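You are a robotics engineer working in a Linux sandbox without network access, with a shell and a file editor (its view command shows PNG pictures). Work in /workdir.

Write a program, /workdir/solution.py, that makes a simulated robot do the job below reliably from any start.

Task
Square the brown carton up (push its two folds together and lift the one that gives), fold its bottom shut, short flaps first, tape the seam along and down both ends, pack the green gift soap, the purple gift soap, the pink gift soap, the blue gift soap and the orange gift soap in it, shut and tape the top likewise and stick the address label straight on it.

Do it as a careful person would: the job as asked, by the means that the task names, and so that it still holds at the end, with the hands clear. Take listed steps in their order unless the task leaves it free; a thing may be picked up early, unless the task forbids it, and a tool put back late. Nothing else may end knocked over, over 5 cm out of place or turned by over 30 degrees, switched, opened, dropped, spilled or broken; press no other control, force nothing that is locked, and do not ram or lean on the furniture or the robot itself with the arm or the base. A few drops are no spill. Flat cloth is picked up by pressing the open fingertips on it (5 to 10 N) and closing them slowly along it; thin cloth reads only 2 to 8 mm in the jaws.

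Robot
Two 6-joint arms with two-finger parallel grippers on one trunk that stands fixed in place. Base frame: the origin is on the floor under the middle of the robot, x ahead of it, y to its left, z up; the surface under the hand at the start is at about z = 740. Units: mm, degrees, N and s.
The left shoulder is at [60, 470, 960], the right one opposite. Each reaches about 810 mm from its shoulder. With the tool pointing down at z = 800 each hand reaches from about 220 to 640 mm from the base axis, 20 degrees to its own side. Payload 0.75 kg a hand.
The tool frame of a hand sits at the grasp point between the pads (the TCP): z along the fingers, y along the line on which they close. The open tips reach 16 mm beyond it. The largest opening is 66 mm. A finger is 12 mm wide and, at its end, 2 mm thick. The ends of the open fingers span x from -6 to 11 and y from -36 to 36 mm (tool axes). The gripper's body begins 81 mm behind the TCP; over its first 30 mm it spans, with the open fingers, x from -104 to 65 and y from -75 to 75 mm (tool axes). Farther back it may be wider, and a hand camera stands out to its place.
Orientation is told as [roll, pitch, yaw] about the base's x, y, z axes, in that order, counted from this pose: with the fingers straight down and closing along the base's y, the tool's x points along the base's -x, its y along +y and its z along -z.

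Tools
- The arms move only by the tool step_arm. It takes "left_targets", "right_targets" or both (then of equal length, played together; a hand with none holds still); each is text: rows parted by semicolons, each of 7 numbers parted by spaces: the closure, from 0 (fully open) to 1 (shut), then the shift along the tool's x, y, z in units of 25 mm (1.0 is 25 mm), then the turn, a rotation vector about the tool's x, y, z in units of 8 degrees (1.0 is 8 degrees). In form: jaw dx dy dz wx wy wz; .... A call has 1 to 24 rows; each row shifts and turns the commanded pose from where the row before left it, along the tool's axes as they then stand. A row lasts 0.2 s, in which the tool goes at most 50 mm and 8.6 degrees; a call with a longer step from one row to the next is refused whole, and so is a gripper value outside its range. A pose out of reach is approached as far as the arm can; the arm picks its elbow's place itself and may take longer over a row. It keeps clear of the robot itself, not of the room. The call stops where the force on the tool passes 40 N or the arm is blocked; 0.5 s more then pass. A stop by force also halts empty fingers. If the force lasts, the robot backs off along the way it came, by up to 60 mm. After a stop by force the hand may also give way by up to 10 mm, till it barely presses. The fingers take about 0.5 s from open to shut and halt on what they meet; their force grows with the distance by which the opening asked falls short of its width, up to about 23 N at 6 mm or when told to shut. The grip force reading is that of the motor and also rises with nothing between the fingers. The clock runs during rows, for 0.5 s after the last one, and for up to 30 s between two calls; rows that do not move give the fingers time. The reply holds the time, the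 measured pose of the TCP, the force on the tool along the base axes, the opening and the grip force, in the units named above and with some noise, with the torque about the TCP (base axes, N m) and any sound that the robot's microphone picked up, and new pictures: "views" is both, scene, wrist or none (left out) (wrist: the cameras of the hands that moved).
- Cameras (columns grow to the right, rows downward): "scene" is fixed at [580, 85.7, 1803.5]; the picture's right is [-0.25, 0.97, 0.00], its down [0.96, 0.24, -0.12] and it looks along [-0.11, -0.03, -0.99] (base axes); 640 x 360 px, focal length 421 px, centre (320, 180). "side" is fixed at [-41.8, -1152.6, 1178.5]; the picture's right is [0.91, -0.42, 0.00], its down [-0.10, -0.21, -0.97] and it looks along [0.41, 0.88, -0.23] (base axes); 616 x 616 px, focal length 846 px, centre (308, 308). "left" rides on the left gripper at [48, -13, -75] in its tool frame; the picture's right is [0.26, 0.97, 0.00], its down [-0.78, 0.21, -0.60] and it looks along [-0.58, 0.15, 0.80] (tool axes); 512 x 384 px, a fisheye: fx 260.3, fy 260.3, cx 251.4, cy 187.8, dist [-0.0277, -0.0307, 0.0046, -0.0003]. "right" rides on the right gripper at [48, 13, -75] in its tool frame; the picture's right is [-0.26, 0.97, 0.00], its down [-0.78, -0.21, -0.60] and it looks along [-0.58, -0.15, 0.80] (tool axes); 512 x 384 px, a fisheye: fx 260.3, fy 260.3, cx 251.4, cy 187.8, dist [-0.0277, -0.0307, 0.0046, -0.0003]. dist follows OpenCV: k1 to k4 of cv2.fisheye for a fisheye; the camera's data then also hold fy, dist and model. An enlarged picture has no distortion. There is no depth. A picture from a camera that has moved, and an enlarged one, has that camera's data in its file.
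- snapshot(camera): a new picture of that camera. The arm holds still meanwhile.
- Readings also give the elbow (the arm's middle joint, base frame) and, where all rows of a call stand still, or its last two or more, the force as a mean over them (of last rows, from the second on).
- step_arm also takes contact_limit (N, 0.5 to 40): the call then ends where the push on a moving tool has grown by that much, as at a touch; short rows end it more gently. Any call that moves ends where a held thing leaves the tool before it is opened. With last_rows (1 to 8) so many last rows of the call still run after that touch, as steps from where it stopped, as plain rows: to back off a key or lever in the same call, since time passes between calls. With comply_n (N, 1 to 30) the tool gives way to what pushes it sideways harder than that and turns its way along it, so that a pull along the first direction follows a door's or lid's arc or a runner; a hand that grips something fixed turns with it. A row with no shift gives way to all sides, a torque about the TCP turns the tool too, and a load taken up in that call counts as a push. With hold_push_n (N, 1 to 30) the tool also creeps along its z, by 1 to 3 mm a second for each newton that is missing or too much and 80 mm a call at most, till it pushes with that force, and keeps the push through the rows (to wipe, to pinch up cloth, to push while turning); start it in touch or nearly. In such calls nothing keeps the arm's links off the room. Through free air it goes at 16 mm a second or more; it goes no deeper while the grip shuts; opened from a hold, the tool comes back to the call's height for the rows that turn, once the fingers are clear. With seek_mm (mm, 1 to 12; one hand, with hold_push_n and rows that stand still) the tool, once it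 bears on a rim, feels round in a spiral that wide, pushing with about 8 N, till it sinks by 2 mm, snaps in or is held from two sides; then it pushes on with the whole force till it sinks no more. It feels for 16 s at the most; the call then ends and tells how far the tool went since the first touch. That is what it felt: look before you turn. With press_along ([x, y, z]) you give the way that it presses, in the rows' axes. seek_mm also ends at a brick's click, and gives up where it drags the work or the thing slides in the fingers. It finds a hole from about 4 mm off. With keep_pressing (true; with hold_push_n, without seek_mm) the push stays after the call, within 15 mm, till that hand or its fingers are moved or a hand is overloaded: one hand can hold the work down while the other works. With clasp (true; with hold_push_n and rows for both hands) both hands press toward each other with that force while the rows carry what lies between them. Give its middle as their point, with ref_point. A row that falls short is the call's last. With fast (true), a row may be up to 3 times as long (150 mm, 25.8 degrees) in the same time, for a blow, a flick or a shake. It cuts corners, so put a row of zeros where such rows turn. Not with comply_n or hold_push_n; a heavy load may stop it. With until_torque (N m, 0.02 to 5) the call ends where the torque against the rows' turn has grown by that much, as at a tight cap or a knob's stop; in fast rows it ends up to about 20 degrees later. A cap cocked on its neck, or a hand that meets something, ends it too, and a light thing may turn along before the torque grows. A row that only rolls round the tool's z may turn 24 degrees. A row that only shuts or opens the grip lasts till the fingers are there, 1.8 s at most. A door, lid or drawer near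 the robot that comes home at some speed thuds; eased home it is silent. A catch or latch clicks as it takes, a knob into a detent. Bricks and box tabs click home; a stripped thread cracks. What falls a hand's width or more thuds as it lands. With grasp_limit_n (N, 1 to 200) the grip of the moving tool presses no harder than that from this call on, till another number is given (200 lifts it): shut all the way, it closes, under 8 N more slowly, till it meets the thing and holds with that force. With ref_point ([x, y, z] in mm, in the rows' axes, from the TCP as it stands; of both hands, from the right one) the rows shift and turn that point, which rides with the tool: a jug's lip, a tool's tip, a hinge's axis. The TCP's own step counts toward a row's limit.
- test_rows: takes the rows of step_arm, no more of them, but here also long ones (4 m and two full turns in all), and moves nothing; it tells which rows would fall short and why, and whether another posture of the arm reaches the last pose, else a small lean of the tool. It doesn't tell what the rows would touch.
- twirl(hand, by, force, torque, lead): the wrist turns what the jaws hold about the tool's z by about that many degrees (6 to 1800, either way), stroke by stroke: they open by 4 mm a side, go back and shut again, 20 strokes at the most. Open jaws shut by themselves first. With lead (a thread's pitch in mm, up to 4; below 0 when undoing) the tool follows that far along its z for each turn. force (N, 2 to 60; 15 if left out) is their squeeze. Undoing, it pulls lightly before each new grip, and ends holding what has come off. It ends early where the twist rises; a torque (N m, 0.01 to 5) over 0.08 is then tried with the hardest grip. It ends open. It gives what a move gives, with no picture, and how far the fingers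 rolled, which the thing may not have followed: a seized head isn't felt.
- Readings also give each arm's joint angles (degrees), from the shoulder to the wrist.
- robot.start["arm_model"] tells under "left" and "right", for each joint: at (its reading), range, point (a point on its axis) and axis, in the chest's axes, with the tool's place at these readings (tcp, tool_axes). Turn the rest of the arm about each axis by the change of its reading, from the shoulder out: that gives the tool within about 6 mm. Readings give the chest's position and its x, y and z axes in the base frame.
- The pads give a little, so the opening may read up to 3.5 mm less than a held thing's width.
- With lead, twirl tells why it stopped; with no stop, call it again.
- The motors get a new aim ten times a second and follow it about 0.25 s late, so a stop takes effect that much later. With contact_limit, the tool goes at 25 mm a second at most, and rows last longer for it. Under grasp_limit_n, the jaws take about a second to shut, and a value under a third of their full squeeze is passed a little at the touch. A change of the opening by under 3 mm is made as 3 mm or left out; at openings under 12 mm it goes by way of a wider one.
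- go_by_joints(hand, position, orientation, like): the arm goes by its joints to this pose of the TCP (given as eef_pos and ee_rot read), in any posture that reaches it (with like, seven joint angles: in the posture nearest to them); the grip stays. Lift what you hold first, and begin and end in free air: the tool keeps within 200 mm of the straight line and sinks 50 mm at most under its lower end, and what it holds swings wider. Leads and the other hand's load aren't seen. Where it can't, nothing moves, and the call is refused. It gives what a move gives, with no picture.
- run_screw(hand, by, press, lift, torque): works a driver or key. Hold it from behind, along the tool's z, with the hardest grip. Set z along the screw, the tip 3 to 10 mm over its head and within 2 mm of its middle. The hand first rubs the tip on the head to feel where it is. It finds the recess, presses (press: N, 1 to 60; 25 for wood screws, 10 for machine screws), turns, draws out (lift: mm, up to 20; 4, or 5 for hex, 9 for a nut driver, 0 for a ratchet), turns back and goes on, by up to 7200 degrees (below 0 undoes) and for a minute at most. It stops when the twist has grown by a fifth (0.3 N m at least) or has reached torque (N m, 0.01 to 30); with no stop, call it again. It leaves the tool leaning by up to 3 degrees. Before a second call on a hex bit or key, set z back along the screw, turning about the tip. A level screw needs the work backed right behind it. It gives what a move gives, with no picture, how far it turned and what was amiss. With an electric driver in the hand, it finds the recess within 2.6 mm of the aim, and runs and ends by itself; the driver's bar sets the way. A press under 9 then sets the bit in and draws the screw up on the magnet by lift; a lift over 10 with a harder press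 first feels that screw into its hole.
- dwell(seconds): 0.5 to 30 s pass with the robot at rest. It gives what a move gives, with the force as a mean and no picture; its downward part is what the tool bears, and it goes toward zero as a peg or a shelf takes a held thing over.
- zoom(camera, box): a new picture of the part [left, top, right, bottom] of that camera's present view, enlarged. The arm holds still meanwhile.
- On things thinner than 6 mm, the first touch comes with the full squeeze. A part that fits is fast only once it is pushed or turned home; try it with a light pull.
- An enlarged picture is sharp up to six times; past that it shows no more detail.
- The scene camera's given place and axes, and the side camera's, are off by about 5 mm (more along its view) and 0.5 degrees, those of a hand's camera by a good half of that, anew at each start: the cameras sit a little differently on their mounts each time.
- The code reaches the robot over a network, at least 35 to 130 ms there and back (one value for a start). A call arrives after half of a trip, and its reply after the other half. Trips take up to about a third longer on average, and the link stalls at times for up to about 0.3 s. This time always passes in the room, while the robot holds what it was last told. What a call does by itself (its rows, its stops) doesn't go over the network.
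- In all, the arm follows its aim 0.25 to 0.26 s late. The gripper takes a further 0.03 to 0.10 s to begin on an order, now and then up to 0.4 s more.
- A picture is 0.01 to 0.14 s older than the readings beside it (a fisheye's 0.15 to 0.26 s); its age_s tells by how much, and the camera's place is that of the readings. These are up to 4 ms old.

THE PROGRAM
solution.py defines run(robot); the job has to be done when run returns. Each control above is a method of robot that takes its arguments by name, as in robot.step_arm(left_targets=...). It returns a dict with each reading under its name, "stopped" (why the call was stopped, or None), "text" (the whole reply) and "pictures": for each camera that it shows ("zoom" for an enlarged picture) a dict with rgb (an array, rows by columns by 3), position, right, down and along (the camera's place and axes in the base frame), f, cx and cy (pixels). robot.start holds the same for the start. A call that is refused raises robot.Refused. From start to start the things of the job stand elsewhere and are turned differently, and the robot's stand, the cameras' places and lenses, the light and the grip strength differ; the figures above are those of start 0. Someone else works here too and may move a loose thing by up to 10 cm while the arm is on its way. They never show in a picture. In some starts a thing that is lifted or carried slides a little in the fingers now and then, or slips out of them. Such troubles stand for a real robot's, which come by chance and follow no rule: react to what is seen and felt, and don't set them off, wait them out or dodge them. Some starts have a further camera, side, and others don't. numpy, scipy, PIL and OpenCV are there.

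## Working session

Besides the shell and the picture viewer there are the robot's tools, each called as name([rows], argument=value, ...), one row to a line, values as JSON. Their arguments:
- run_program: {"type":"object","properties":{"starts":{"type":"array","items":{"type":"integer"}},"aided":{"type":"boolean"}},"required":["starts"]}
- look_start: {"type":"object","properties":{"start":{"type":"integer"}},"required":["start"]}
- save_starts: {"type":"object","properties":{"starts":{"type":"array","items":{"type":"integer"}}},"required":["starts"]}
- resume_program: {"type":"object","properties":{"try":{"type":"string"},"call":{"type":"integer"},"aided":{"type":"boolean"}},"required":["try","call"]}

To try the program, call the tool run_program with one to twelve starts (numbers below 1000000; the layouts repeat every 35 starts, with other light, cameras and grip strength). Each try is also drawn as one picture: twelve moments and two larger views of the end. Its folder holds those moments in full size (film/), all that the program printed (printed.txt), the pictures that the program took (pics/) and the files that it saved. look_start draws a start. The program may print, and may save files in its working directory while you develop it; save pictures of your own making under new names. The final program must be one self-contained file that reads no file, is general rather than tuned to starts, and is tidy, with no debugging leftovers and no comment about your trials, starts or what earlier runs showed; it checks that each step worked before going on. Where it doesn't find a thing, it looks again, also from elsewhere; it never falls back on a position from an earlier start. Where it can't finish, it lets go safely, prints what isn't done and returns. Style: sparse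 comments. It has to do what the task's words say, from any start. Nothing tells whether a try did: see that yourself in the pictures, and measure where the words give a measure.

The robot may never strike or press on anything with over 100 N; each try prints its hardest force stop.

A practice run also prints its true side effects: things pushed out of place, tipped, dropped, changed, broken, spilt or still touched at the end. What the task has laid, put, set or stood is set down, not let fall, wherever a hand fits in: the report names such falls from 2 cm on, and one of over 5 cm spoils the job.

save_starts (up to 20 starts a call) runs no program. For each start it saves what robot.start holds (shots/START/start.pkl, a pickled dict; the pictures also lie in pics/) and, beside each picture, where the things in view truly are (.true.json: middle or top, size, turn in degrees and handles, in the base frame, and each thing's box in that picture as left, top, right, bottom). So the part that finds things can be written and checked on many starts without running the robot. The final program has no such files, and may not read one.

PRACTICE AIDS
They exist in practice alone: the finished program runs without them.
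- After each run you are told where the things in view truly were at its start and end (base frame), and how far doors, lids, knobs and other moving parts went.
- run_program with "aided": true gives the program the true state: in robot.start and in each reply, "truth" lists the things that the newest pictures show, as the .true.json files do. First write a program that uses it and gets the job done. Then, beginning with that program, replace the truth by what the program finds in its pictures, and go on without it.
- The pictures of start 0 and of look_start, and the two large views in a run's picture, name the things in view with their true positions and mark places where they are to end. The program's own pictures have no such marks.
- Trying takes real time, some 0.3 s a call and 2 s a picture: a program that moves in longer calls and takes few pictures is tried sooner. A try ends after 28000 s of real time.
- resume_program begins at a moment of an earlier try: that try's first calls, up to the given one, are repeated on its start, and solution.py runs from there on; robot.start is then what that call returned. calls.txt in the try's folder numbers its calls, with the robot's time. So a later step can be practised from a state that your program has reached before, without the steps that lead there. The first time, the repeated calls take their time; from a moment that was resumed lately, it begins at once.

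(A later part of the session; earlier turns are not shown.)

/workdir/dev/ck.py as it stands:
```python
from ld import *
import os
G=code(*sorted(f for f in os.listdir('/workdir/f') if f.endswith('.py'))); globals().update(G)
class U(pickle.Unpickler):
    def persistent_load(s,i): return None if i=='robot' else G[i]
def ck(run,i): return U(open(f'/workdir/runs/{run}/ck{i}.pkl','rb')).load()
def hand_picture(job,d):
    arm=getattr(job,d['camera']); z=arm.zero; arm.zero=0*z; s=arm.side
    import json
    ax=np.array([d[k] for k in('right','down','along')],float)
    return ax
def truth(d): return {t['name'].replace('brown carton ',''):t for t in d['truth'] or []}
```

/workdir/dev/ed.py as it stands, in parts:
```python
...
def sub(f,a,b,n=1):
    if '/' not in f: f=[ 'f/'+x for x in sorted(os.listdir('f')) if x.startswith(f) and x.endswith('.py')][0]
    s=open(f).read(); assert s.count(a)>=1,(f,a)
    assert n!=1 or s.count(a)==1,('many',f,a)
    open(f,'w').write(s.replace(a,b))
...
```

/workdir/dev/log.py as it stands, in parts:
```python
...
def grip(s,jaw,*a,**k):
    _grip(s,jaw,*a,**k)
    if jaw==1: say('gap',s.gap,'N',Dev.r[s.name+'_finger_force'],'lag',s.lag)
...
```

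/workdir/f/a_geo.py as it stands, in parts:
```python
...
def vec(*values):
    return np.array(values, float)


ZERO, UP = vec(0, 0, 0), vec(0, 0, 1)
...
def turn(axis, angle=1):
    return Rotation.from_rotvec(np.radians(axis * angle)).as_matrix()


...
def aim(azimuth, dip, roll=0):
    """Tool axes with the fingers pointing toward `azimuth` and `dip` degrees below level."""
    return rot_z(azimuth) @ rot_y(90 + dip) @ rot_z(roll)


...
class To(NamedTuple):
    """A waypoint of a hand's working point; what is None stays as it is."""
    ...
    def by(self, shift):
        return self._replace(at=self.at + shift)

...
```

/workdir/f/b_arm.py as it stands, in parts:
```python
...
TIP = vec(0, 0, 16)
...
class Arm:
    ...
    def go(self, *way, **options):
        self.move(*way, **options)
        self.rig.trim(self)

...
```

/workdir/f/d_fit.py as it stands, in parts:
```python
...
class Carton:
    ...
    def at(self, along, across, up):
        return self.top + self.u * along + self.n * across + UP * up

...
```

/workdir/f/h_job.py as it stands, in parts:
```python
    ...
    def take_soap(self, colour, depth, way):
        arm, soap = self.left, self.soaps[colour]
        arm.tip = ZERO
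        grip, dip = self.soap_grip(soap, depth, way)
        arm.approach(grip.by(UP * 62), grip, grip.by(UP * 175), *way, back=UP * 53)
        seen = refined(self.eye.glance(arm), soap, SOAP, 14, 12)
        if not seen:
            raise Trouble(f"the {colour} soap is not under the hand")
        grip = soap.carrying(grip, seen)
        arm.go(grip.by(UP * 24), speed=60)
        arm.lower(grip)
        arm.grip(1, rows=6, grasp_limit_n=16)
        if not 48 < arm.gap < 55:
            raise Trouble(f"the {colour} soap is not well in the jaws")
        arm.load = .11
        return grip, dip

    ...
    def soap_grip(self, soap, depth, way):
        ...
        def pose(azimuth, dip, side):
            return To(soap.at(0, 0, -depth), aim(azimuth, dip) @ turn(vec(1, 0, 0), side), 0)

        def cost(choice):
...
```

```bash
cd /workdir && cat f/c_pic.py f/d_fit.py f/e_see.py
```

```text
# ---------------------------------------------------------------------------------------- pictures

class Picture:
    def __init__(self, data, error=np.zeros(6)):
        self.rgb = np.asarray(data["rgb"])
        self.place = vec(*data["position"]) + error[:3]
        self.axes = np.array([data[name] for name in ("right", "down", "along")], float) @ turn(error[3:]).T
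        self.focal, self.centre = data["f"], vec(data["cx"], data["cy"])

    def pixel(self, points):
        local = (points - self.place) @ self.axes.T
        return self.centre + self.focal * local[..., :2] / np.maximum(local[..., 2:], 1)

    def scale(self, point):
        """Pixels to the millimetre."""
        return self.focal / ((point - self.place) @ self.axes[2])

    def point(self, pixels, z):
        rays = (pixels - self.centre) / self.focal @ self.axes[:2] + self.axes[2]
        return self.place + rays * (z - self.place[2]) / rays[..., 2:]

    def colours(self, points):
        return cv2.remap(self.rgb, np.float32(self.pixel(points)), None, cv2.INTER_LINEAR,
                         borderMode=cv2.BORDER_REPLICATE).astype(np.float32)


def grid(centre, angle, half_length, half_width, step):
    """Level points round `centre`: rows follow each other along `angle`, columns to the left of it."""
    along, across = (np.arange(-half, half + step / 2, step)[:, None] for half in (half_length, half_width))
    return centre + (along * heading(angle))[:, None] + across * heading(angle + 90)


def polygon(corners, shape):
    mask = np.zeros(shape, np.uint8)
    cv2.fillConvexPoly(mask, cv2.convexHull(np.round(corners * 16).astype(np.int32)), 255, cv2.LINE_AA, 4)
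    return mask.astype(np.float32) / 255


class Eye:
    """The scene camera. It is tied to the arms by the fingertips that it has seen."""

    SPREAD = np.r_[[6] * 3, [.5] * 3, [1.3, .4, .4, 3, 1.7, 3] * 2]
    SHOWN = ((67, 51, 69, -72, 81, 73), (76, 47, 87, -99, 52, 85), (61, 42, 98, 26, -32, 27),
             (41, 58, 64, -102, -71, 18), (29, 35, 101, -81, -53, 47))

    def __init__(self, rig):
        self.rig, self.error = rig, np.zeros(6)
        self.whole = rig.robot.start["pictures"]["scene"]
        self.sights = []

    def overview(self):
        return Picture(self.rig.call("snapshot", camera="scene")["pictures"]["scene"], self.error)

    def zoom(self, point, span):
        whole = Picture(self.whole, self.error)
        size = vec(*whole.rgb.shape[1::-1])
        half = size / 2 * min(span * whole.scale(point) / size[1], 1)
        middle = np.clip(whole.pixel(point), half, size - half)
        box = [int(value) for value in (*middle - half, *middle + half)]
        return self.rig.call("zoom", camera="scene", box=box)["pictures"]["zoom"]

    def close_up(self, point, span):
        return Picture(self.zoom(point, span), self.error)

    def glance(self, arm):
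        """A picture of what lies before a hand's fingers."""
        data = self.rig.call("zoom", camera=arm.name, box=[56, 0, 456, 300])["pictures"]["zoom"]
        (tcp, rot, _), (read_tcp, read_rot, _) = arm.forward(arm.q), arm.forward(arm.q - arm.zero)
        place, twist = vec(*data["position"]), rot @ read_rot.T
        return Picture(data, np.r_[tcp + twist @ (place - read_tcp) - place, turn_between(np.eye(3), twist)])

    def from_hand(self, point):
        arm = min(self.rig.arms, key=lambda arm: norm(point - arm.shoulder) + 1000 * arm.busy)
        rot = aim(bearing(point - arm.shoulder), 86)
        arm.empty()
        arm.travel(To(point + rot @ vec(130, 0, -160), rot, 0))
        arm.grip(0, rows=1)
        picture = self.glance(arm)
        self.rig.tuck(arm)
        return picture

    def find(self, name, finder, point, span):
        """What `finder` makes of a picture of a place; failing that, of a wider one, then of one from a hand."""
        for view in (lambda: self.close_up(point, span), lambda: self.close_up(point, 1.5 * span),
                     lambda: self.from_hand(point)):
            found = finder(view())
            if found:
                return found
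        raise Trouble(f"{name} was not found")

    def survey(self):
        def tied(arm):
            return sum(sight[0] is arm for sight in self.sights) >= 3

        for arm in self.rig.arms:
            for q in () if tied(arm) else self.SHOWN:
                self.show(arm, q)
            self.rig.tuck(arm)
            if not tied(arm):
                raise Trouble(f"the scene camera did not see the {arm.name} fingers")

    def show(self, arm, q):
        arm.row = arm.row._replace(jaw=0)
        arm.glide(arm.route(vec(*q)))
        arm.grip(0, rows=1)
        data = self.zoom(arm.at, 190)
        pixels = find_fingertips(Picture(data, self.error), *arm.forward(arm.q)[:2])
        if pixels is not None:
            self.sights.append((arm, arm.q, data, pixels))
            self.refit()

    def refit(self):
        def misfit(errors):
            self.error, self.rig.left.zero, self.rig.right.zero = np.split(errors * self.SPREAD, 3)
            misses = []
            for arm, q, data, pixels in self.sights:
                tcp, rot, _ = arm.forward(q)
                picture = Picture(data, self.error)
                first, second = (picture.pixel(tcp + OPEN_TIPS @ rot.T) - pixels) / picture.scale(tcp)
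                misses += [*(first + second) / 2, *(first - second)]
            return np.r_[errors, 2.5 * np.arcsinh(np.array(misses) / 2.5)]

        misfit(least_squares(misfit, np.zeros(18)).x)


OPEN_TIPS = np.array([(2.7, -34, 13.3), (2.7, 34, 13.3)])


def find_fingertips(picture, tcp, rot):
    """The pixels of the open fingers' two tips, dark against wood or card."""
    scale = picture.scale(tcp)
    half, span, play = (int(mm * scale) for mm in (30, 45, 4))
    warmth = picture.rgb @ np.float32([1, 0, -.8])
    places, matches = picture.pixel(tcp + OPEN_TIPS @ rot.T), []
    for side, tip, place in zip((-1, 1), OPEN_TIPS, places):
        def finger(length, grow):
            sections = ((grow, 5, -1, 1), (-length, 5 + .35 * length, .07 * length - 1, .48 * length + 1))
            corners = [(a * (x + grow), side * y, z) for z, x, inside, outside in sections
                       for a in (-1, 1) for y in (inside - grow, outside + grow)]
            return polygon(picture.pixel(tcp + (tip + corners) @ rot.T) - place + half, (2 * half + 1,) * 2)

        inner, outer = finger(16, 0), finger(16, 3) * (1 - finger(40, 0))
        patch = cv2.getRectSubPix(warmth, (2 * (half + span) + 1,) * 2, tuple(place))
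        low, high = np.percentile(patch, [3, 80])
        behind = np.clip((patch - low) / (high - low) * 4 - 1.5, 0, 1).astype(np.float32)
        matches.append(cv2.matchTemplate(behind, outer / outer.sum() - inner / inner.sum(), cv2.TM_CCORR))
    both = sum(cv2.dilate(match, np.ones((2 * play + 1,) * 2)) for match in matches)
    near = polygon(cv2.minMaxLoc(both)[3] + (play + 1) * vec((-1, -1), (-1, 1), (1, -1), (1, 1)), both.shape)
    peaks = [cv2.minMaxLoc(match * near) for match in matches]
    if min(peak[1] for peak in peaks) > .55:
        return places + np.array([peak[3] for peak in peaks]) - span


# --------------------------------------------------------------------------- shapes seen in pictures

class Edges:
    """How strongly, and which way, edges run in a picture; shapes made of quadrangles are fitted to it."""

    def __init__(self, picture, near):
        self.picture, self.scale = picture, picture.scale(near)
        tones = np.log(cv2.GaussianBlur(picture.rgb.astype(np.float32), (0, 0), max(.7 * self.scale, .7)) + 12)
        tones += 1.5 * (tones - tones.mean(axis=2, keepdims=True))
        down, right = np.gradient(tones, axis=(0, 1))
        strength = (right ** 2 + down ** 2).sum(axis=2)
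        field = np.dstack([(down ** 2 - right ** 2).sum(axis=2), -2 * (right * down).sum(axis=2)])
        self.field = field / (strength + 8 * np.median(strength))[..., None]

    def visible(self, quads):
        """Sample places on the edges that nothing hides: the corners between which they lie, and where."""
        corners = quads.reshape(-1, 3)
        ends = np.roll(np.arange(len(corners)).reshape(-1, 4), -1, axis=1).ravel()
        counts = (norm(corners[ends] - corners, axis=1) / 8).astype(int) + 1
        first = np.repeat(np.arange(len(corners)), counts)
        part = np.concatenate([(np.arange(count) + .5) / count for count in counts])[:, None]
        points = corners[first] + (corners[ends[first]] - corners[first]) * part
        rays = self.picture.place - points
        rays /= norm(rays, axis=1, keepdims=True)
        seen = ~np.tril(norm(points[:, None] - points, axis=2) < 3.5, -1).any(axis=1)
        for origin, one, _, other in quads:
            sides = np.broadcast_to(np.column_stack([one - origin, other - origin]), (len(points), 3, 2))
            hit = np.linalg.solve(np.dstack([sides, 1e-6 - rays]), (points - origin)[..., None])[..., 0]
            seen &= (np.abs(hit[:, :2] - .5).max(axis=1) > .495) | (hit[:, 2] < 2.5)
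        return first[seen], ends[first][seen], part[seen]

    def scores(self, quads, samples, field):
        first, second, part = samples
        pixels = self.picture.pixel(quads.reshape(len(quads), -1, 3)).astype(np.float32)
        x, y = (pixels[:, second] - pixels[:, first]).transpose(2, 0, 1)
        found = cv2.remap(field, pixels[:, first] + np.dstack([x, y]) * part.astype(np.float32), None, cv2.INTER_LINEAR)
        return ((x * x - y * y) * found[..., 0] + 2 * x * y * found[..., 1]) / (x * x + y * y + 4)

    def fit(self, shape, guess, span, lever):
        """The state within `span` of `guess` in which `shape` fits best, and how well (up to 1).

        `lever` tells how many millimetres the edges move for each unit of the state.
        """
        random = np.random.default_rng(0)
        count = int(np.clip(np.prod(np.maximum(span * lever / 2.5, 1)[:4]), 300, 40000))
        states, best = guess + span * random.uniform(-1, 1, (count, len(guess))), guess
        for blur in (5, 4, 3, 3, 2, 2, 1.5, 1.5, 1, 1, 1, 1):
            samples = self.visible(shape(best[None])[0])
            field = cv2.GaussianBlur(self.field, (0, 0), blur * self.scale)
            scores = np.concatenate([self.scores(shape(some), samples, field).mean(axis=1)
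                                     for some in np.array_split(states, len(states) // 300)])
            order = np.argsort(-scores * (1 - .1 * (((states - guess) / (span + 1e-6)) ** 2).mean(axis=1)))
            elite, best = states[order[:10 + int(10 * blur)]], states[order[:4]].mean(axis=0)
            best = best if blur < 2 else elite[0]
            steps = random.normal(size=(500, len(guess))) * random.uniform(0, blur, (500, 1)) / lever
            states = np.vstack([elite, np.clip(np.resize(elite, steps.shape) + steps, guess - span, guess + span)])
        return best, scores[order[0]]


def placed(points, states):
    """Points of a shape in the base frame, for states that begin with x, y and a turn."""
    x, y, angle = states[:, :3, None, None].transpose(1, 0, 2, 3)
    along, across, z = np.moveaxis(points, -1, 0)
    return np.stack([x + along * cos(angle) - across * sin(angle), y + along * sin(angle) + across * cos(angle),
                     z + 0 * x], axis=-1)


def prism(outline, bottom, top):
    return [[(*a, bottom), (*b, bottom), (*b, top), (*a, top)] for a, b in zip(outline, np.roll(outline, -1, axis=0))]


def block(length, width, bottom, top):
    """The shape of a block's top and sides; with no height, of a sheet."""
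    ring = np.array([(-1, -1), (1, -1), (1, 1), (-1, 1)]) * vec(length, width) / 2
    quads = [[(*corner, top) for corner in ring]] + (prism(ring, bottom, top) if top > bottom else [])
    return lambda states: placed(np.array(quads), states)


def drooping_label(z):
    """The shape of the label when one corner is held at this height."""
    held = np.array([(-54, -37, z), (-17, -37, z + 8), (57, -37, z - 11)])
    free = held + (-2, 74, -18)
    quads = np.array([[held[i], held[i + 1], free[i + 1], free[i]] for i in (0, 1)])
    return lambda states: placed(quads, states)


LYING, ON_FLAPS, ON_END, STANDING = "lying", "on its flaps", "on its end", "standing"
LONG, SHORT, DEEP, FLAP, TAPE = 111.5, 76.5, 48, 75, 48


class Carton:
    """Where the carton is and how it is folded. On the table, `u` runs along it and `n` across it.

    Its state is x, y, the bearing of n, the angle between its walls, and how far the upper flaps at
    +u, -u, +n and -n are folded in. A lying carton is placed by the middle of its lowest wall.
    """

    LEVER = vec(1, 1, 2, 1.8, 1, 1, 1, 1)

    def __init__(self, stance, place, angle, corner=90, flaps=(0, 0, 0, 0)):
        self.stance, self.angle, self.corner, self.flaps = stance, angle, corner, vec(*flaps)
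        self.state = vec(place[0], place[1], angle, corner, *flaps)
        self.taped = all(self.flaps == 90)
        self.n, self.u = heading(angle), heading(angle + 90)
        self.height = {LYING: 0, ON_FLAPS: 2 * DEEP + FLAP - 2, ON_END: 2 * LONG, STANDING: 2 * DEEP - 1}[stance]
        self.top = level(place, TABLE + self.height)
        self.corners = self.panels(self.state[None]).reshape(-1, 3)
        self.middle = self.corners.reshape(4, 12, 3)[:, :4].mean(axis=(0, 1))

    def at(self, along, across, up):
        return self.top + self.u * along + self.n * across + UP * up

    def moved(self, place, angle):
        return Carton(self.stance, place, angle, self.corner, self.flaps)

    def is_near(self, other):
        return norm(self.top - other.top) < 22 and abs(self.angle - other.angle) < 10

    def folded(self, *flaps):
        return Carton(self.stance, self.top, self.angle, self.corner, flaps)

    def panels(self, states):
        count, quads = len(states), []
        lower = np.full(count, 0 if self.stance in (LYING, ON_FLAPS) else 90)
        for upper, (out, depth, half, hinge) in zip(states[:, 4:].T, (
                (vec(1, 0, 0), LONG, SHORT, DEEP - 5), (vec(-1, 0, 0), LONG, SHORT, DEEP - 5),
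                (vec(0, 1, 0), SHORT, LONG, DEEP - 1), (vec(0, -1, 0), SHORT, LONG, DEEP - 1))):
            side, foot = np.cross(UP, out), np.tile(out * (depth - 1), (count, 1))
            quads.append([foot + side * a * (half - 1) + UP * b * hinge for a, b in ((-1, -1), (1, -1), (1, 1), (-1, 1))])
            for way, angle in ((UP, upper[:, None]), (-UP, lower[:, None])):
                bare = FLAP - TAPE / 2 * (self.taped and half == LONG and way is UP)
                root, flap = foot + way * hinge, bare * (way * cos(angle) - out * sin(angle))
                quads.append([root + side * a * (half - 4) + b * flap for a, b in ((-1, 0), (1, 0), (1, 1), (-1, 1))])
        u, n, h = np.array(quads).transpose(3, 2, 0, 1)
        corner = states[:, 3, None, None]
        if self.stance == LYING:
            n = n + SHORT - 1
            points = h, u - n * cos(corner), TABLE + 3 + n * sin(corner) + np.minimum(n, 4) * cos(corner)
        elif self.stance == ON_END:
            points = n, -h, TABLE + LONG + u
        else:
            points = n * sin(corner), u - n * cos(corner), self.top[2] - DEEP + 1 + h
        return placed(np.stack(points, axis=-1), states)

    def tumbled(self, place, rot, gap):
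        """A function that takes a pose along as the carton is turned by `rot` and held `gap` above `place`."""
        middle = level(place, TABLE + gap - ((self.corners - self.middle) @ rot.T)[:, 2].min())
        return lambda pose: pose._replace(at=middle + rot @ (pose.at - self.middle), rot=rot @ pose.rot)

    def roof(self, points, clearance=35):
        """How high a hand must stay over these places."""
        local, corners = ((p - self.top) @ np.array([self.u, self.n]).T for p in (points, self.corners))
        outside = np.maximum(corners.min(axis=0) - local, local - corners.max(axis=0)).max(axis=1)
        return np.where(outside < clearance, self.corners[:, 2].max() + .63 * clearance, 0)

    def fitted(self, edges, shift, swing, corner=0, flaps=0):
        span = np.r_[shift, shift, swing, corner, np.ones(4) * flaps * (not self.taped)]
        state, score = edges.fit(self.panels, self.state, span, self.LEVER)
        return Carton(self.stance, state, state[2], state[3], state[4:].round()), score


# ------------------------------------------------------------------------------ things on the table

LABEL_TOP, HANDLE_HEIGHT, HUB_TOP, SOAP_TOP = 824, 778, 807, 779
HUB = (122, 29)                                             # from the middle of the gun's handle
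WRAPPERS = {"green": 85, "purple": 295, "pink": 345, "blue": 220, "orange": 22}


def mean_over(image, step, angle, along, across):
    """At each cell of a grid, the image's mean over a turned rectangle that is given from that cell."""
    half = int(norm([np.abs(along).max(), np.abs(across).max()]) / step) + 1
    corners = np.array([rot_z(angle) @ vec(a, b, 0) for a in along for b in across])[:, 1::-1]
    kernel = polygon(corners / step + half, (2 * half + 1,) * 2)
    return cv2.filter2D(image, -1, kernel / kernel.sum())


def lighter_than_around(image, step, angle, parts, length, width):
    around = [mean_over(image, step, angle, along, across) for s in (-1, 1) for along, across in (
        (s * vec(length / 2 + 3, length / 2 + 10), vec(-.4, .4) * width),
        (vec(-.45, .45) * length, s * vec(width / 2 + 3, width / 2 + 10)))]
    inside = [mean_over(image, step, angle, vec(*part), vec(-.4, .4) * width) for part in parts]
    return np.min(inside, axis=0) - np.mean(around, axis=0) - np.std(around, axis=0)


SOAP = block(77, 49, SOAP_TOP - 28, SOAP_TOP - 1)
HANDLE = block(129, 21, HANDLE_HEIGHT - 15, HANDLE_HEIGHT + 15)


def refined(picture, thing, shape, shift=8, swing=10, least=.25):
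    guess = vec(*thing.middle[:2], thing.angle)
    state, score = Edges(picture, thing.middle).fit(shape, guess, vec(shift, shift, swing), vec(1, 1, .7))
    return Thing(level(state, thing.middle[2]), state[2]) if score > least else None


def find_label(picture, near, span, angle=0):
    """The white label, within `span` of a place and with its length within 20 degrees of `angle`."""
    points, angles = grid(near, 0, span + 80, span + 80, 3), angle + np.arange(-20, 21, 5)
    white = np.log(picture.colours(points)[..., 2] + 30)
    contrast = np.array([lighter_than_around(white, 3, a, ((-50, 0), (0, 50)), 114, 76) for a in angles])
    contrast[:, norm(points - near, axis=2) > span] = 0
    which, *cell = np.unravel_index(contrast.argmax(), contrast.shape)
    if contrast.max() > .15:
        return refined(picture, Thing(points[tuple(cell)], angles[which]), block(114, 76, near[2], near[2]))


def find_gun(picture, near):
    """The lying tape gun: the middle of its red handle, and the way from there along it to the roller."""
    points = grid(level(near, HANDLE_HEIGHT), 0, 280, 200, 2)
    red, green, blue = picture.colours(points).transpose(2, 0, 1)
    mask = ((green < .6 * red) & (green - blue < .22 * (red - blue)) & (red > 35)).astype(np.uint8)
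    mask = cv2.morphologyEx(cv2.morphologyEx(mask, cv2.MORPH_CLOSE, np.ones((2, 2))), cv2.MORPH_OPEN, np.ones((3, 3)))
    handles, hubs = [], []
    for contour in cv2.findContours(mask, cv2.RETR_EXTERNAL, cv2.CHAIN_APPROX_SIMPLE)[0]:
        (column, row), sides, _ = cv2.minAreaRect(contour)
        middle, (width, length) = points[0, 0] + 2 * vec(row, column, 0), 2 * np.sort(sides)
        if 105 < length < 165 and 14 < width < 52:
            handles.append(middle)
        elif 58 < width and length < 88:
            hubs.append(picture.point(picture.pixel(middle), HUB_TOP))
    for handle, hub in product(handles, hubs):
        if 108 < norm((hub - handle)[:2]) < 145:
            gun = Thing(handle, bearing(hub - handle) - bearing(HUB))
            return refined(picture, gun, HANDLE, 6, 2)


def find_soaps(picture, near, span):
    """Soaps, by their two bare ends, which are lighter than what lies round them."""
    points, angles = grid(level(near, SOAP_TOP), 0, span, span, 3), np.arange(0, 180, 7.5)
    light = np.log(picture.colours(points)[..., 1] + 20)
    contrast = np.array([lighter_than_around(light, 3, a, ((-36, -26), (26, 36)), 78, 50) for a in angles])
    soaps = []
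    while contrast.max() > .15:
        which, *cell = np.unravel_index(contrast.argmax(), contrast.shape)
        soap = Thing(points[tuple(cell)], angles[which])
        contrast[:, norm(points - soap.middle, axis=2) < 50] = 0
        soaps.append(refined(picture, soap, SOAP, least=.42))
    return [soap for soap in soaps if soap]


def likeness(picture, soap):
    """How much of each wrapper's hue the soap's band shows; glare makes all of them small."""
    rgb = picture.colours(grid(soap.middle, soap.angle, 19, 20, 2))
    hue, saturation, _ = cv2.cvtColor(rgb, cv2.COLOR_RGB2HSV).reshape(-1, 3).T
    return np.array([np.mean(saturation * np.exp(-(wrap(hue - other) / 30) ** 2)) for other in WRAPPERS.values()])


def taped_part(picture, carton):
    """How much of the seam is covered by the tape, which is more orange or shinier than the card beside it."""
    tones = np.log(picture.colours(grid(carton.top, carton.angle + 90, 100, 60, 2)) + 10)
    contrasts = [np.median(half[:, 21:30], axis=1) - np.median(half[:, :13], axis=1) for half in (tones, tones[:, ::-1])]
    return np.mean(norm(contrasts, axis=2).max(axis=0) > .11)


def find_bounds(picture, carton):
    """How far ahead the table begins, and the foot of the card that stands behind the carton."""
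    middle = level(vec(470, carton.at(-75, 0, 0)[1]), TABLE)
    points = grid(middle, 0, 300, 420, 2)
    red, _, blue = cv2.blur(picture.colours(points), (7, 3)).transpose(2, 0, 1)
    x, on_carton = points[:, 0, 0], norm(points - carton.top, axis=2) < 80
    warm = red - blue > .72 * np.median((red - blue)[on_carton])
    grey = 1 - blue / (red + 1) < .72 * np.median((1 - blue / (red + 1))[on_carton])
    grey &= (x > carton.top[0] + 60)[:, None]
    grey[-1] = True
    foot, beside = x[grey.argmax(axis=0)][130:-130], points[0, 130:-130, 1] - middle[1]
    lines = np.array(list(product(x, np.arange(-15, 16))))
    near = np.maximum(4 - np.abs(lines[:, :1] - tan(lines[:, 1:]) * beside - foot), 0)
    ahead, angle = lines[(near * (foot < x[-1])).sum(axis=1).argmax()]
    return np.median(x[warm.argmax(axis=0)]), Thing(vec(ahead, middle[1], TABLE), angle)
```

```bash
cd /workdir && cat dev/ed.py mk3.sh dev/t_sg.py dev/all.sh; ls dev; cd dev && python3 t_sg.py 22 1
```

```text
import os; os.chdir('/workdir')
def sub(f,a,b,n=1):
    if '/' not in f: f=[ 'f/'+x for x in sorted(os.listdir('f')) if x.startswith(f) and x.endswith('.py')][0]
    s=open(f).read(); assert s.count(a)>=1,(f,a)
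    assert n!=1 or s.count(a)==1,('many',f,a)
    open(f,'w').write(s.replace(a,b))
def cut(f,a,b,new):
    "replace from a up to (not including) b"
    f=[ 'f/'+x for x in sorted(os.listdir('f')) if x.startswith(f) and x.endswith('.py')][0]
    s=open(f).read(); i=s.index(a); j=s.index(b,i+1) if b else len(s); open(f,'w').write(s[:i]+new+s[j:])
#!/bin/bash
# mk3.sh 'args of drive'
cd /workdir; cat f/*.py dev/over.py dev/log.py $2 > solution.py; printf "\ndef run(robot): drive(robot,$1)\n" >> solution.py; python3 -m py_compile solution.py
import sys,re
src=open('dry2.py').read()
src=src.replace("V='-v' in sys.argv","""_sg=Job.soap_grip
def sg(s,soap,*a):
    r=_sg(s,soap,*a); g=r[0]; print('  d%.0f rel%.0f dip%d side%.0f w%.0f'%(norm((soap.middle-s.left.shoulder)[:2]),wrap(soap.angle-bearing(soap.middle-s.left.shoulder),180),r[1],90-acos(g.rot[2,1]),norm(s.left.wrist(g))),end=';'); return r
Job.soap_grip=sg
V='-v' in sys.argv""")
src=src.replace("    print(i,f't{r.t:.0f}',","    print(' <-',i,msg); LEAN.clear(); continue\n    print(i,f't{r.t:.0f}',")
exec(src)
#!/bin/bash
cd /workdir/dev; export OMP_NUM_THREADS=1
python3 dry2.py $(seq 0 17) > /tmp/d1.txt 2>&1 & python3 dry2.py $(seq 18 34) > /tmp/d2.txt 2>&1; wait; cat /tmp/d1.txt /tmp/d2.txt | cut -c1-260
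all.sh
bounds.pkl
ck.py
cl
cp.py
design.py
dry1.py
dry2.py
dry_extra.py
ed.py
fake.py
film.py
fit1.py
lay.py
ld.py
log.py
mv.py
one.py
ov_pb.py
ov_ret.py
ov_x1.py
over.py
probe.py
rectm.py
show.py
t_59.py
t_59b.py
t_D.py
t_box.py
t_cg.py
t_clear.py
t_deck.py
t_dip.py
t_dz.py
t_far.py
t_first.py
t_flap.py
t_fric.py
t_gl.py
t_gl2.py
t_gp2.py
t_gun.py
t_gun2.py
t_gun3.py
t_gunpark.py
t_hub.py
t_lab.py
t_lab2.py
t_lab3.py
t_lab4.py
t_lab9.py
t_land.py
t_last.py
t_last2.py
t_look.py
t_mv.py
t_pin.py
t_pry.py
t_q.py
t_q5.py
t_sc.py
t_sc2.py
t_seam.py
t_seat.py
t_sg.py
t_snd.py
t_so.py
t_sq.py
t_tail.py
t_tail2.py
t_tp.py
t_tp9.py
t_wall.py
tips.py
tips2.py
tips3.py
tl.py
tl.sh
tr.sh
v1.py
v2.py
v3.py
v4.py
v5.py
v6.py
v7.py
x1.py
x2.py
x3.py
x4.py
x5.py
x6.py
x7.py
  d473 rel-73 dip75 side0 w461;  d513 rel-68 dip75 side0 w496;  d556 rel-80 dip75 side0 w549;  d590 rel-62 dip62 side0 w553;  d652 rel-73 dip62 side19 w558; <- 22 
  d520 rel40 dip75 side21 w516;  d611 rel27 dip68 side0 w545;  d473 rel27 dip75 side0 w428;  d572 rel29 dip75 side0 w527;  d490 rel19 dip75 side0 w539; <- 1 
```

```bash
cd /workdir && cat > /tmp/e1.py <<'EOF'
import sys; sys.path.insert(0,'/workdir/dev')
from ed import *
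sub('h','''            return To(soap.at(0, 0, -depth), aim(azimuth, dip) @ turn(vec(1, 0, 0), side), 0)
''','''            upright = aim(azimuth, dip)
            rot = upright @ turn(vec(1, 0, 0), side)
            return To(soap.at(0, 0, -depth) + (upright - rot) @ TIP, rot, 0)
''')
sub('h','''        arm.go(grip.by(UP * 24), speed=60)
''','''        arm.go(grip.by(UP * (24 + 33 * abs(grip.rot[2, 1]))), speed=60)
''')
EOF
python3 /tmp/e1.py; ./mk3.sh ""; cd dev && python3 t_sg.py $(seq 0 34) | cut -c1-220; cd ..; ls runs/135_start204/pics | tail -8; ls runs/135_start127/pics | tail -30; cat dev/t_lab9.py
```

```text
  d399 rel-72 dip75 side0 w386;  d441 rel-65 dip75 side0 w422;  d482 rel-79 dip75 side0 w475;  d517 rel-60 dip75 side0 w493;  d578 rel-72 dip62 side0 w556; <- 0 
  d520 rel40 dip75 side21 w512;  d611 rel27 dip68 side0 w545;  d473 rel27 dip75 side0 w428;  d572 rel29 dip75 side0 w527;  d490 rel19 dip75 side0 w539; <- 1 
  d369 rel-73 dip75 side0 w358;  d409 rel-65 dip75 side0 w390;  d452 rel-81 dip75 side0 w447;  d485 rel-61 dip75 side0 w463;  d548 rel-73 dip75 side0 w535; <- 2 
  d351 rel32 dip75 side0 w309;  d451 rel17 dip75 side0 w402;  d320 rel13 dip75 side0 w270;  d426 rel17 dip75 side0 w377;  d364 rel2 dip75 side0 w312; <- 3 
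  d462 rel-69 dip75 side0 w446;  d441 rel-90 dip75 side0 w444;  d381 rel-70 dip75 side0 w367;  d356 rel-80 dip75 side0 w351;  d282 rel-70 dip75 side0 w269; <- 4 
  d345 rel-57 dip75 side0 w320;  d412 rel-51 dip75 side0 w381;  d421 rel-68 dip75 side0 w405;  d477 rel-49 dip75 side0 w445;  d521 rel-62 dip75 side0 w499; <- 5 
  d640 rel16 dip62 side0 w550;  d532 rel11 dip75 side0 w482;  d664 rel18 dip56 side0 w559;  d561 rel29 dip75 side0 w516;  d649 rel31 dip56 side0 w556; <- 6 
  d348 rel25 dip75 side0 w302;  d453 rel13 dip75 side0 w402;  d326 rel6 dip75 side0 w275;  d436 rel11 dip75 side0 w385;  d381 rel-4 dip75 side0 w330; <- 7 
  d297 rel88 dip75 side0 w303;  d307 rel-78 dip75 side0 w301;  d381 rel84 dip75 side0 w390;  d390 rel-73 dip75 side0 w378;  d466 rel-85 dip75 side0 w464; <- 8 
  d511 rel8 dip75 side0 w460;  d402 rel3 dip75 side0 w351;  d526 rel13 dip75 side0 w476;  d421 rel24 dip75 side0 w469;  d504 rel28 dip75 side0 w550; <- 9 
  d333 rel-58 dip75 side0 w309;  d398 rel-51 dip62 side0 w347;  d409 rel-69 dip75 side0 w393;  d464 rel-49 dip62 side0 w409;  d509 rel-63 dip75 side0 w487; <- 10 
  d376 rel89 dip75 side0 w381;  d385 rel-82 dip75 side0 w381;  d461 rel85 dip75 side0 w469;  d469 rel-75 dip75 side0 w458;  d547 rel-85 dip75 side0 w545; <- 11 
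  d347 rel-74 dip75 side0 w337;  d387 rel-65 dip75 side0 w369;  d430 rel-82 dip75 side0 w426;  d464 rel-61 dip68 side0 w433;  d525 rel-74 dip75 side0 w513; <- 12 
  d366 rel-52 dip75 side0 w337;  d440 rel-47 dip62 side0 w383;  d439 rel-64 dip75 side0 w419;  d501 rel-45 dip62 side0 w441;  d540 rel-59 dip75 side0 w516; <- 13 
  d461 rel14 dip75 side0 w411;  d354 rel10 dip75 side0 w304;  d486 rel19 dip75 side0 w535;  d384 rel32 dip75 side0 w429;  d475 rel35 dip75 side0 w519; <- 14 
  d569 rel-74 dip75 side0 w557;  d554 rel88 dip75 side0 w558;  d487 rel-76 dip75 side0 w478;  d468 rel-82 dip75 side0 w464;  d392 rel-76 dip75 side0 w383; <- 15 
  d267 rel-84 dip75 side0 w267;  d293 rel-69 dip75 side0 w279;  d351 rel-89 dip75 side0 w355;  d373 rel-65 dip75 side0 w354;  d442 rel-79 dip75 side0 w435; <- 16 
  d294 rel-68 dip75 side0 w279;  d346 rel-57 dip75 side0 w321;  d376 rel-77 dip75 side0 w367;  d418 rel-55 dip75 side0 w391;  d472 rel-69 dip75 side0 w457; <- 17 
  d339 rel-74 dip75 side0 w328;  d379 rel-64 dip75 side0 w360;  d422 rel-81 dip75 side0 w417;  d456 rel-61 dip75 side0 w433;  d517 rel-73 dip75 side0 w505; <- 18 
  d358 rel88 dip75 side0 w364;  d364 rel-82 dip75 side0 w361;  d442 rel84 dip75 side0 w451;  d448 rel-75 dip75 side0 w438;  d526 rel-86 dip75 side0 w525; <- 19 
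  d579 rel-64 dip75 side0 w558;  d545 rel-81 dip75 side0 w539;  d502 rel-65 dip75 side0 w482;  d462 rel-70 dip75 side0 w447;  d402 rel-62 dip75 side0 w380; <- 20 
  d529 rel-74 dip75 side0 w517;  d514 rel87 dip75 side0 w519;  d447 rel-76 dip75 side0 w437;  d430 rel-83 dip75 side0 w427;  d351 rel-77 dip75 side0 w343; <- 21 
  d473 rel-73 dip75 side0 w461;  d513 rel-68 dip75 side0 w496;  d556 rel-80 dip75 side0 w549;  d590 rel-62 dip62 side0 w553;  d652 rel-73 dip68 side20 w556; <- 22 
  d288 rel-67 dip75 side0 w271;  d341 rel-56 dip75 side0 w315;  d369 rel-76 dip75 side0 w360;  d411 rel-54 dip75 side0 w383;  d466 rel-68 dip75 side0 w450; <- 23 
  d327 rel-77 dip75 side0 w320;  d363 rel-66 dip75 side0 w346;  d411 rel-84 dip75 side0 w409;  d441 rel-62 dip75 side0 w419;  d505 rel-75 dip75 side0 w494; <- 24 
  d334 rel-82 dip75 side0 w331;  d360 rel-72 dip75 side0 w347;  d418 rel-88 dip75 side0 w420;  d439 rel-67 dip75 side0 w422;  d509 rel-79 dip75 side0 w502; <- 25 
  d460 rel87 dip75 side0 w466;  d485 rel67 dip75 side0 w508;  d376 rel80 dip75 side0 w388;  d406 rel72 dip75 side0 w425;  d306 rel72 dip75 side0 w326; <- 26 
  d298 rel-59 dip75 side0 w275;  d362 rel-51 dip68 side0 w320;  d376 rel-70 dip75 side0 w362;  d428 rel-49 dip62 side0 w374;  d475 rel-64 dip75 side0 w455; <- 27 
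  d606 rel-71 dip68 side7 w556;  d585 rel-88 dip75 side8 w555;  d525 rel-73 dip68 side0 w508;  d501 rel-78 dip75 side0 w493;  d427 rel-72 dip75 side0 w414; <- 28 
  d265 rel-57 dip75 side0 w241;  d334 rel-47 dip75 side0 w302;  d342 rel-69 dip75 side0 w327;  d398 rel-47 dip75 side0 w365;  d441 rel-63 dip75 side0 w420; <- 29 
  d290 rel87 dip75 side0 w298;  d300 rel-79 dip75 side0 w294;  d375 rel83 dip75 side0 w385;  d382 rel-73 dip75 side0 w370;  d459 rel-85 dip75 side0 w457; <- 30 
  d528 rel22 dip75 side0 w480;  d633 rel12 dip62 side0 w541;  d506 rel8 dip75 side0 w455;  d614 rel13 dip68 side0 w542;  d553 rel2 dip75 side0 w501; <- 31 
  d320 rel35 dip75 side0 w279;  d416 rel20 dip75 side0 w368;  d283 rel15 dip75 side0 w234;  d389 rel17 dip75 side0 w341;  d326 rel2 dip75 side0 w274; <- 32 
  d374 rel12 dip75 side0 w323;  d483 rel3 dip75 side0 w431;  d369 rel-6 dip75 side0 w318;  d479 rel2 dip75 side0 w428;  d437 rel-13 dip75 side0 w387; <- 33 
  d359 rel51 dip75 side0 w394;  d440 rel33 dip75 side0 w484;  d301 rel35 dip75 side0 w345;  d394 rel32 dip75 side0 w439;  d311 rel20 dip75 side0 w263; <- 34 
963_zoom.json
963_zoom.png
984_zoom.json
984_zoom.png
985_zoom.json
985_zoom.png
986_zoom.json
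986_zoom.png
573_zoom.json
573_zoom.png
574_zoom.json
574_zoom.png
580_zoom.json
580_zoom.png
589_zoom.json
589_zoom.png
590_zoom.json
590_zoom.png
591_zoom.json
591_zoom.png
594_zoom.json
594_zoom.png
604_zoom.json
604_zoom.png
605_zoom.json
605_zoom.png
606_zoom.json
606_zoom.png
611_zoom.json
611_zoom.png
620_zoom.json
620_zoom.png
621_zoom.json
621_zoom.png
623_zoom.json
623_zoom.png
628_zoom.json
628_zoom.png
from ck import *
import glob
for d in sorted(glob.glob('/workdir/runs/12[468]_start*')):
    run=os.path.basename(d)
    if not os.path.exists(d+'/ck17.pkl'): continue
    n0,off,job=ck(run,17); out=[]
    for f in sorted(glob.glob(d+'/shot/*.pkl')):
        n=int(f[-8:-4])
        if n<n0-1: continue
        s=pickle.load(open(f,'rb'))
        if s['camera']!='scene': continue
        s['rgb']=cv2.imdecode(s['png'],1)[...,::-1].copy(); p=Picture(s,job.eye.error)
        if n<=n0: 
            if n==n0: out.append('taped %.2f'%taped_part(p,job.carton))
            continue
        pl=job.label_place(); c=p.pixel(pl.middle)
        if norm(c-vec(*p.rgb.shape[1::-1])/2)>120: pl=job.label; span=120
        else: span=35
        r=find_label(p,pl.middle,span,pl.angle); out.append(f"{n}{'F' if span>50 else ''}:"+(str((r.middle-pl.middle)[:2].round().astype(int))+'%.0f'%(r.angle-pl.angle) if r else '-'))
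    print(run,*out[:14])
```

```bash
cd /workdir && ls runs/135_start204/pics/*.png | sed 's/.*\///' | sort -n | tail -16 | tr '\n' ' '; tail -60 runs/135_start204/calls.txt | cut -c1-110 | grep -n zoom; cat dev/cp.py; cat dev/ck.py; cat runs/135_start204/pics/986_zoom.json
```

```text
984_zoom.png 985_zoom.png 986_zoom.png 1007_zoom.png 1012_zoom.png 1013_zoom.png 1014_zoom.png 1022_zoom.png 1027_zoom.png 1028_zoom.png 1030_zoom.png 1037_zoom.png 1042_zoom.png 1043_zoom.png 1044_zoom.png 1052_zoom.png 12:943 1553.2 s zoom
17:948 1564.0 s zoom
18:949 1583.4 s zoom
19:950 1583.6 s zoom
27:958 1601.6 s zoom
32:963 1612.1 s zoom
33:964 1626.7 s zoom
34:965 1626.8 s zoom
41:972 1643.9 s zoom
46:977 1654.6 s zoom
47:978 1670.3 s zoom
48:979 1670.4 s zoom
56:987 1688.3 s zoom
"cp.py run start t0 t1 cols scale [step]: montage of a clean run's pictures between two times"
import sys,glob
sys.path.insert(0,'/workdir'); from mont import mont
run,st,t0,t1,cols,sc=sys.argv[1:7]; d=f'/workdir/runs/{run}_start{st}'
calls=[l.split() for l in open(d+'/calls.txt') if l.split()[-1] in('zoom','snapshot')]
pics=sorted((p for p in glob.glob(d+'/pics/*.png') if not p.split('/')[-1].startswith('000')),key=lambda p:int(p.split('/')[-1].split('_')[0]))
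print(len(calls),len(pics))
sel=[(c,p) for c,p in zip(calls,pics) if float(t0)<=float(c[1])<=float(t1)][::int(sys.argv[7]) if len(sys.argv)>7 else 1]
print([(c[0],c[1],p.split('/')[-1][:-9]) for c,p in sel])
mont([p for c,p in sel],'/workdir/v/a.png',int(cols),float(sc),[f'#{c[0]} {c[1]}s' for c,p in sel])
from ld import *
import os
G=code(*sorted(f for f in os.listdir('/workdir/f') if f.endswith('.py'))); globals().update(G)
class U(pickle.Unpickler):
    def persistent_load(s,i): return None if i=='robot' else G[i]
def ck(run,i): return U(open(f'/workdir/runs/{run}/ck{i}.pkl','rb')).load()
def hand_picture(job,d):
    arm=getattr(job,d['camera']); z=arm.zero; arm.zero=0*z; s=arm.side
    import json
    ax=np.array([d[k] for k in('right','down','along')],float)
    return ax
def truth(d): return {t['name'].replace('brown carton ',''):t for t in d['truth'] or []}
{"position": [-18.4, -395.9, 2090.8], "right": [0.735, -0.6781, 0.0], "down": [-0.6301, -0.683, -0.3693], "along": [0.2504, 0.2715, -0.9293], "f": 1087.0, "cx": 56.1, "cy": -42.5, "age_s": 0.016}
```

```bash
cd /workdir && python3 dev/cp.py 135 204 1530 1700 4 0.5; for n in 1012 1014 1022 1027 1037 1042; do cat runs/135_start204/pics/${n}_zoom.json | cut -c1-60,150-; echo; done
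```

```text
106 106
[('943', '1553.2', '1007'), ('948', '1564.0', '1012'), ('949', '1583.4', '1013'), ('950', '1583.6', '1014'), ('958', '1601.6', '1022'), ('963', '1612.1', '1027'), ('964', '1626.7', '1028'), ('965', '1626.8', '1030'), ('972', '1643.9', '1037'), ('977', '1654.6', '1042'), ('978', '1670.3', '1043'), ('979', '1670.4', '1044'), ('987', '1688.3', '1052')]
{"position": [-18.4, -395.9, 2090.8], "right": [0.735, -0.6735.6, "cx": 254.0, "cy": 153.4, "age_s": 0.031}

{"position": [-18.4, -395.9, 2090.8], "right": [0.735, -0.6787.0, "cx": 56.1, "cy": -42.5, "age_s": 0.046}

{"position": [-18.4, -395.9, 2090.8], "right": [0.735, -0.6705.6, "cx": 216.0, "cy": 155.2, "age_s": 0.042}

{"position": [-18.4, -395.9, 2090.8], "right": [0.735, -0.6735.6, "cx": 254.0, "cy": 151.2, "age_s": 0.018}

{"position": [-18.4, -395.9, 2090.8], "right": [0.735, -0.6705.6, "cx": 212.7, "cy": 155.2, "age_s": 0.045}

{"position": [-18.4, -395.9, 2090.8], "right": [0.735, -0.6737.1, "cx": 251.7, "cy": 152.3, "age_s": 0.041}
```

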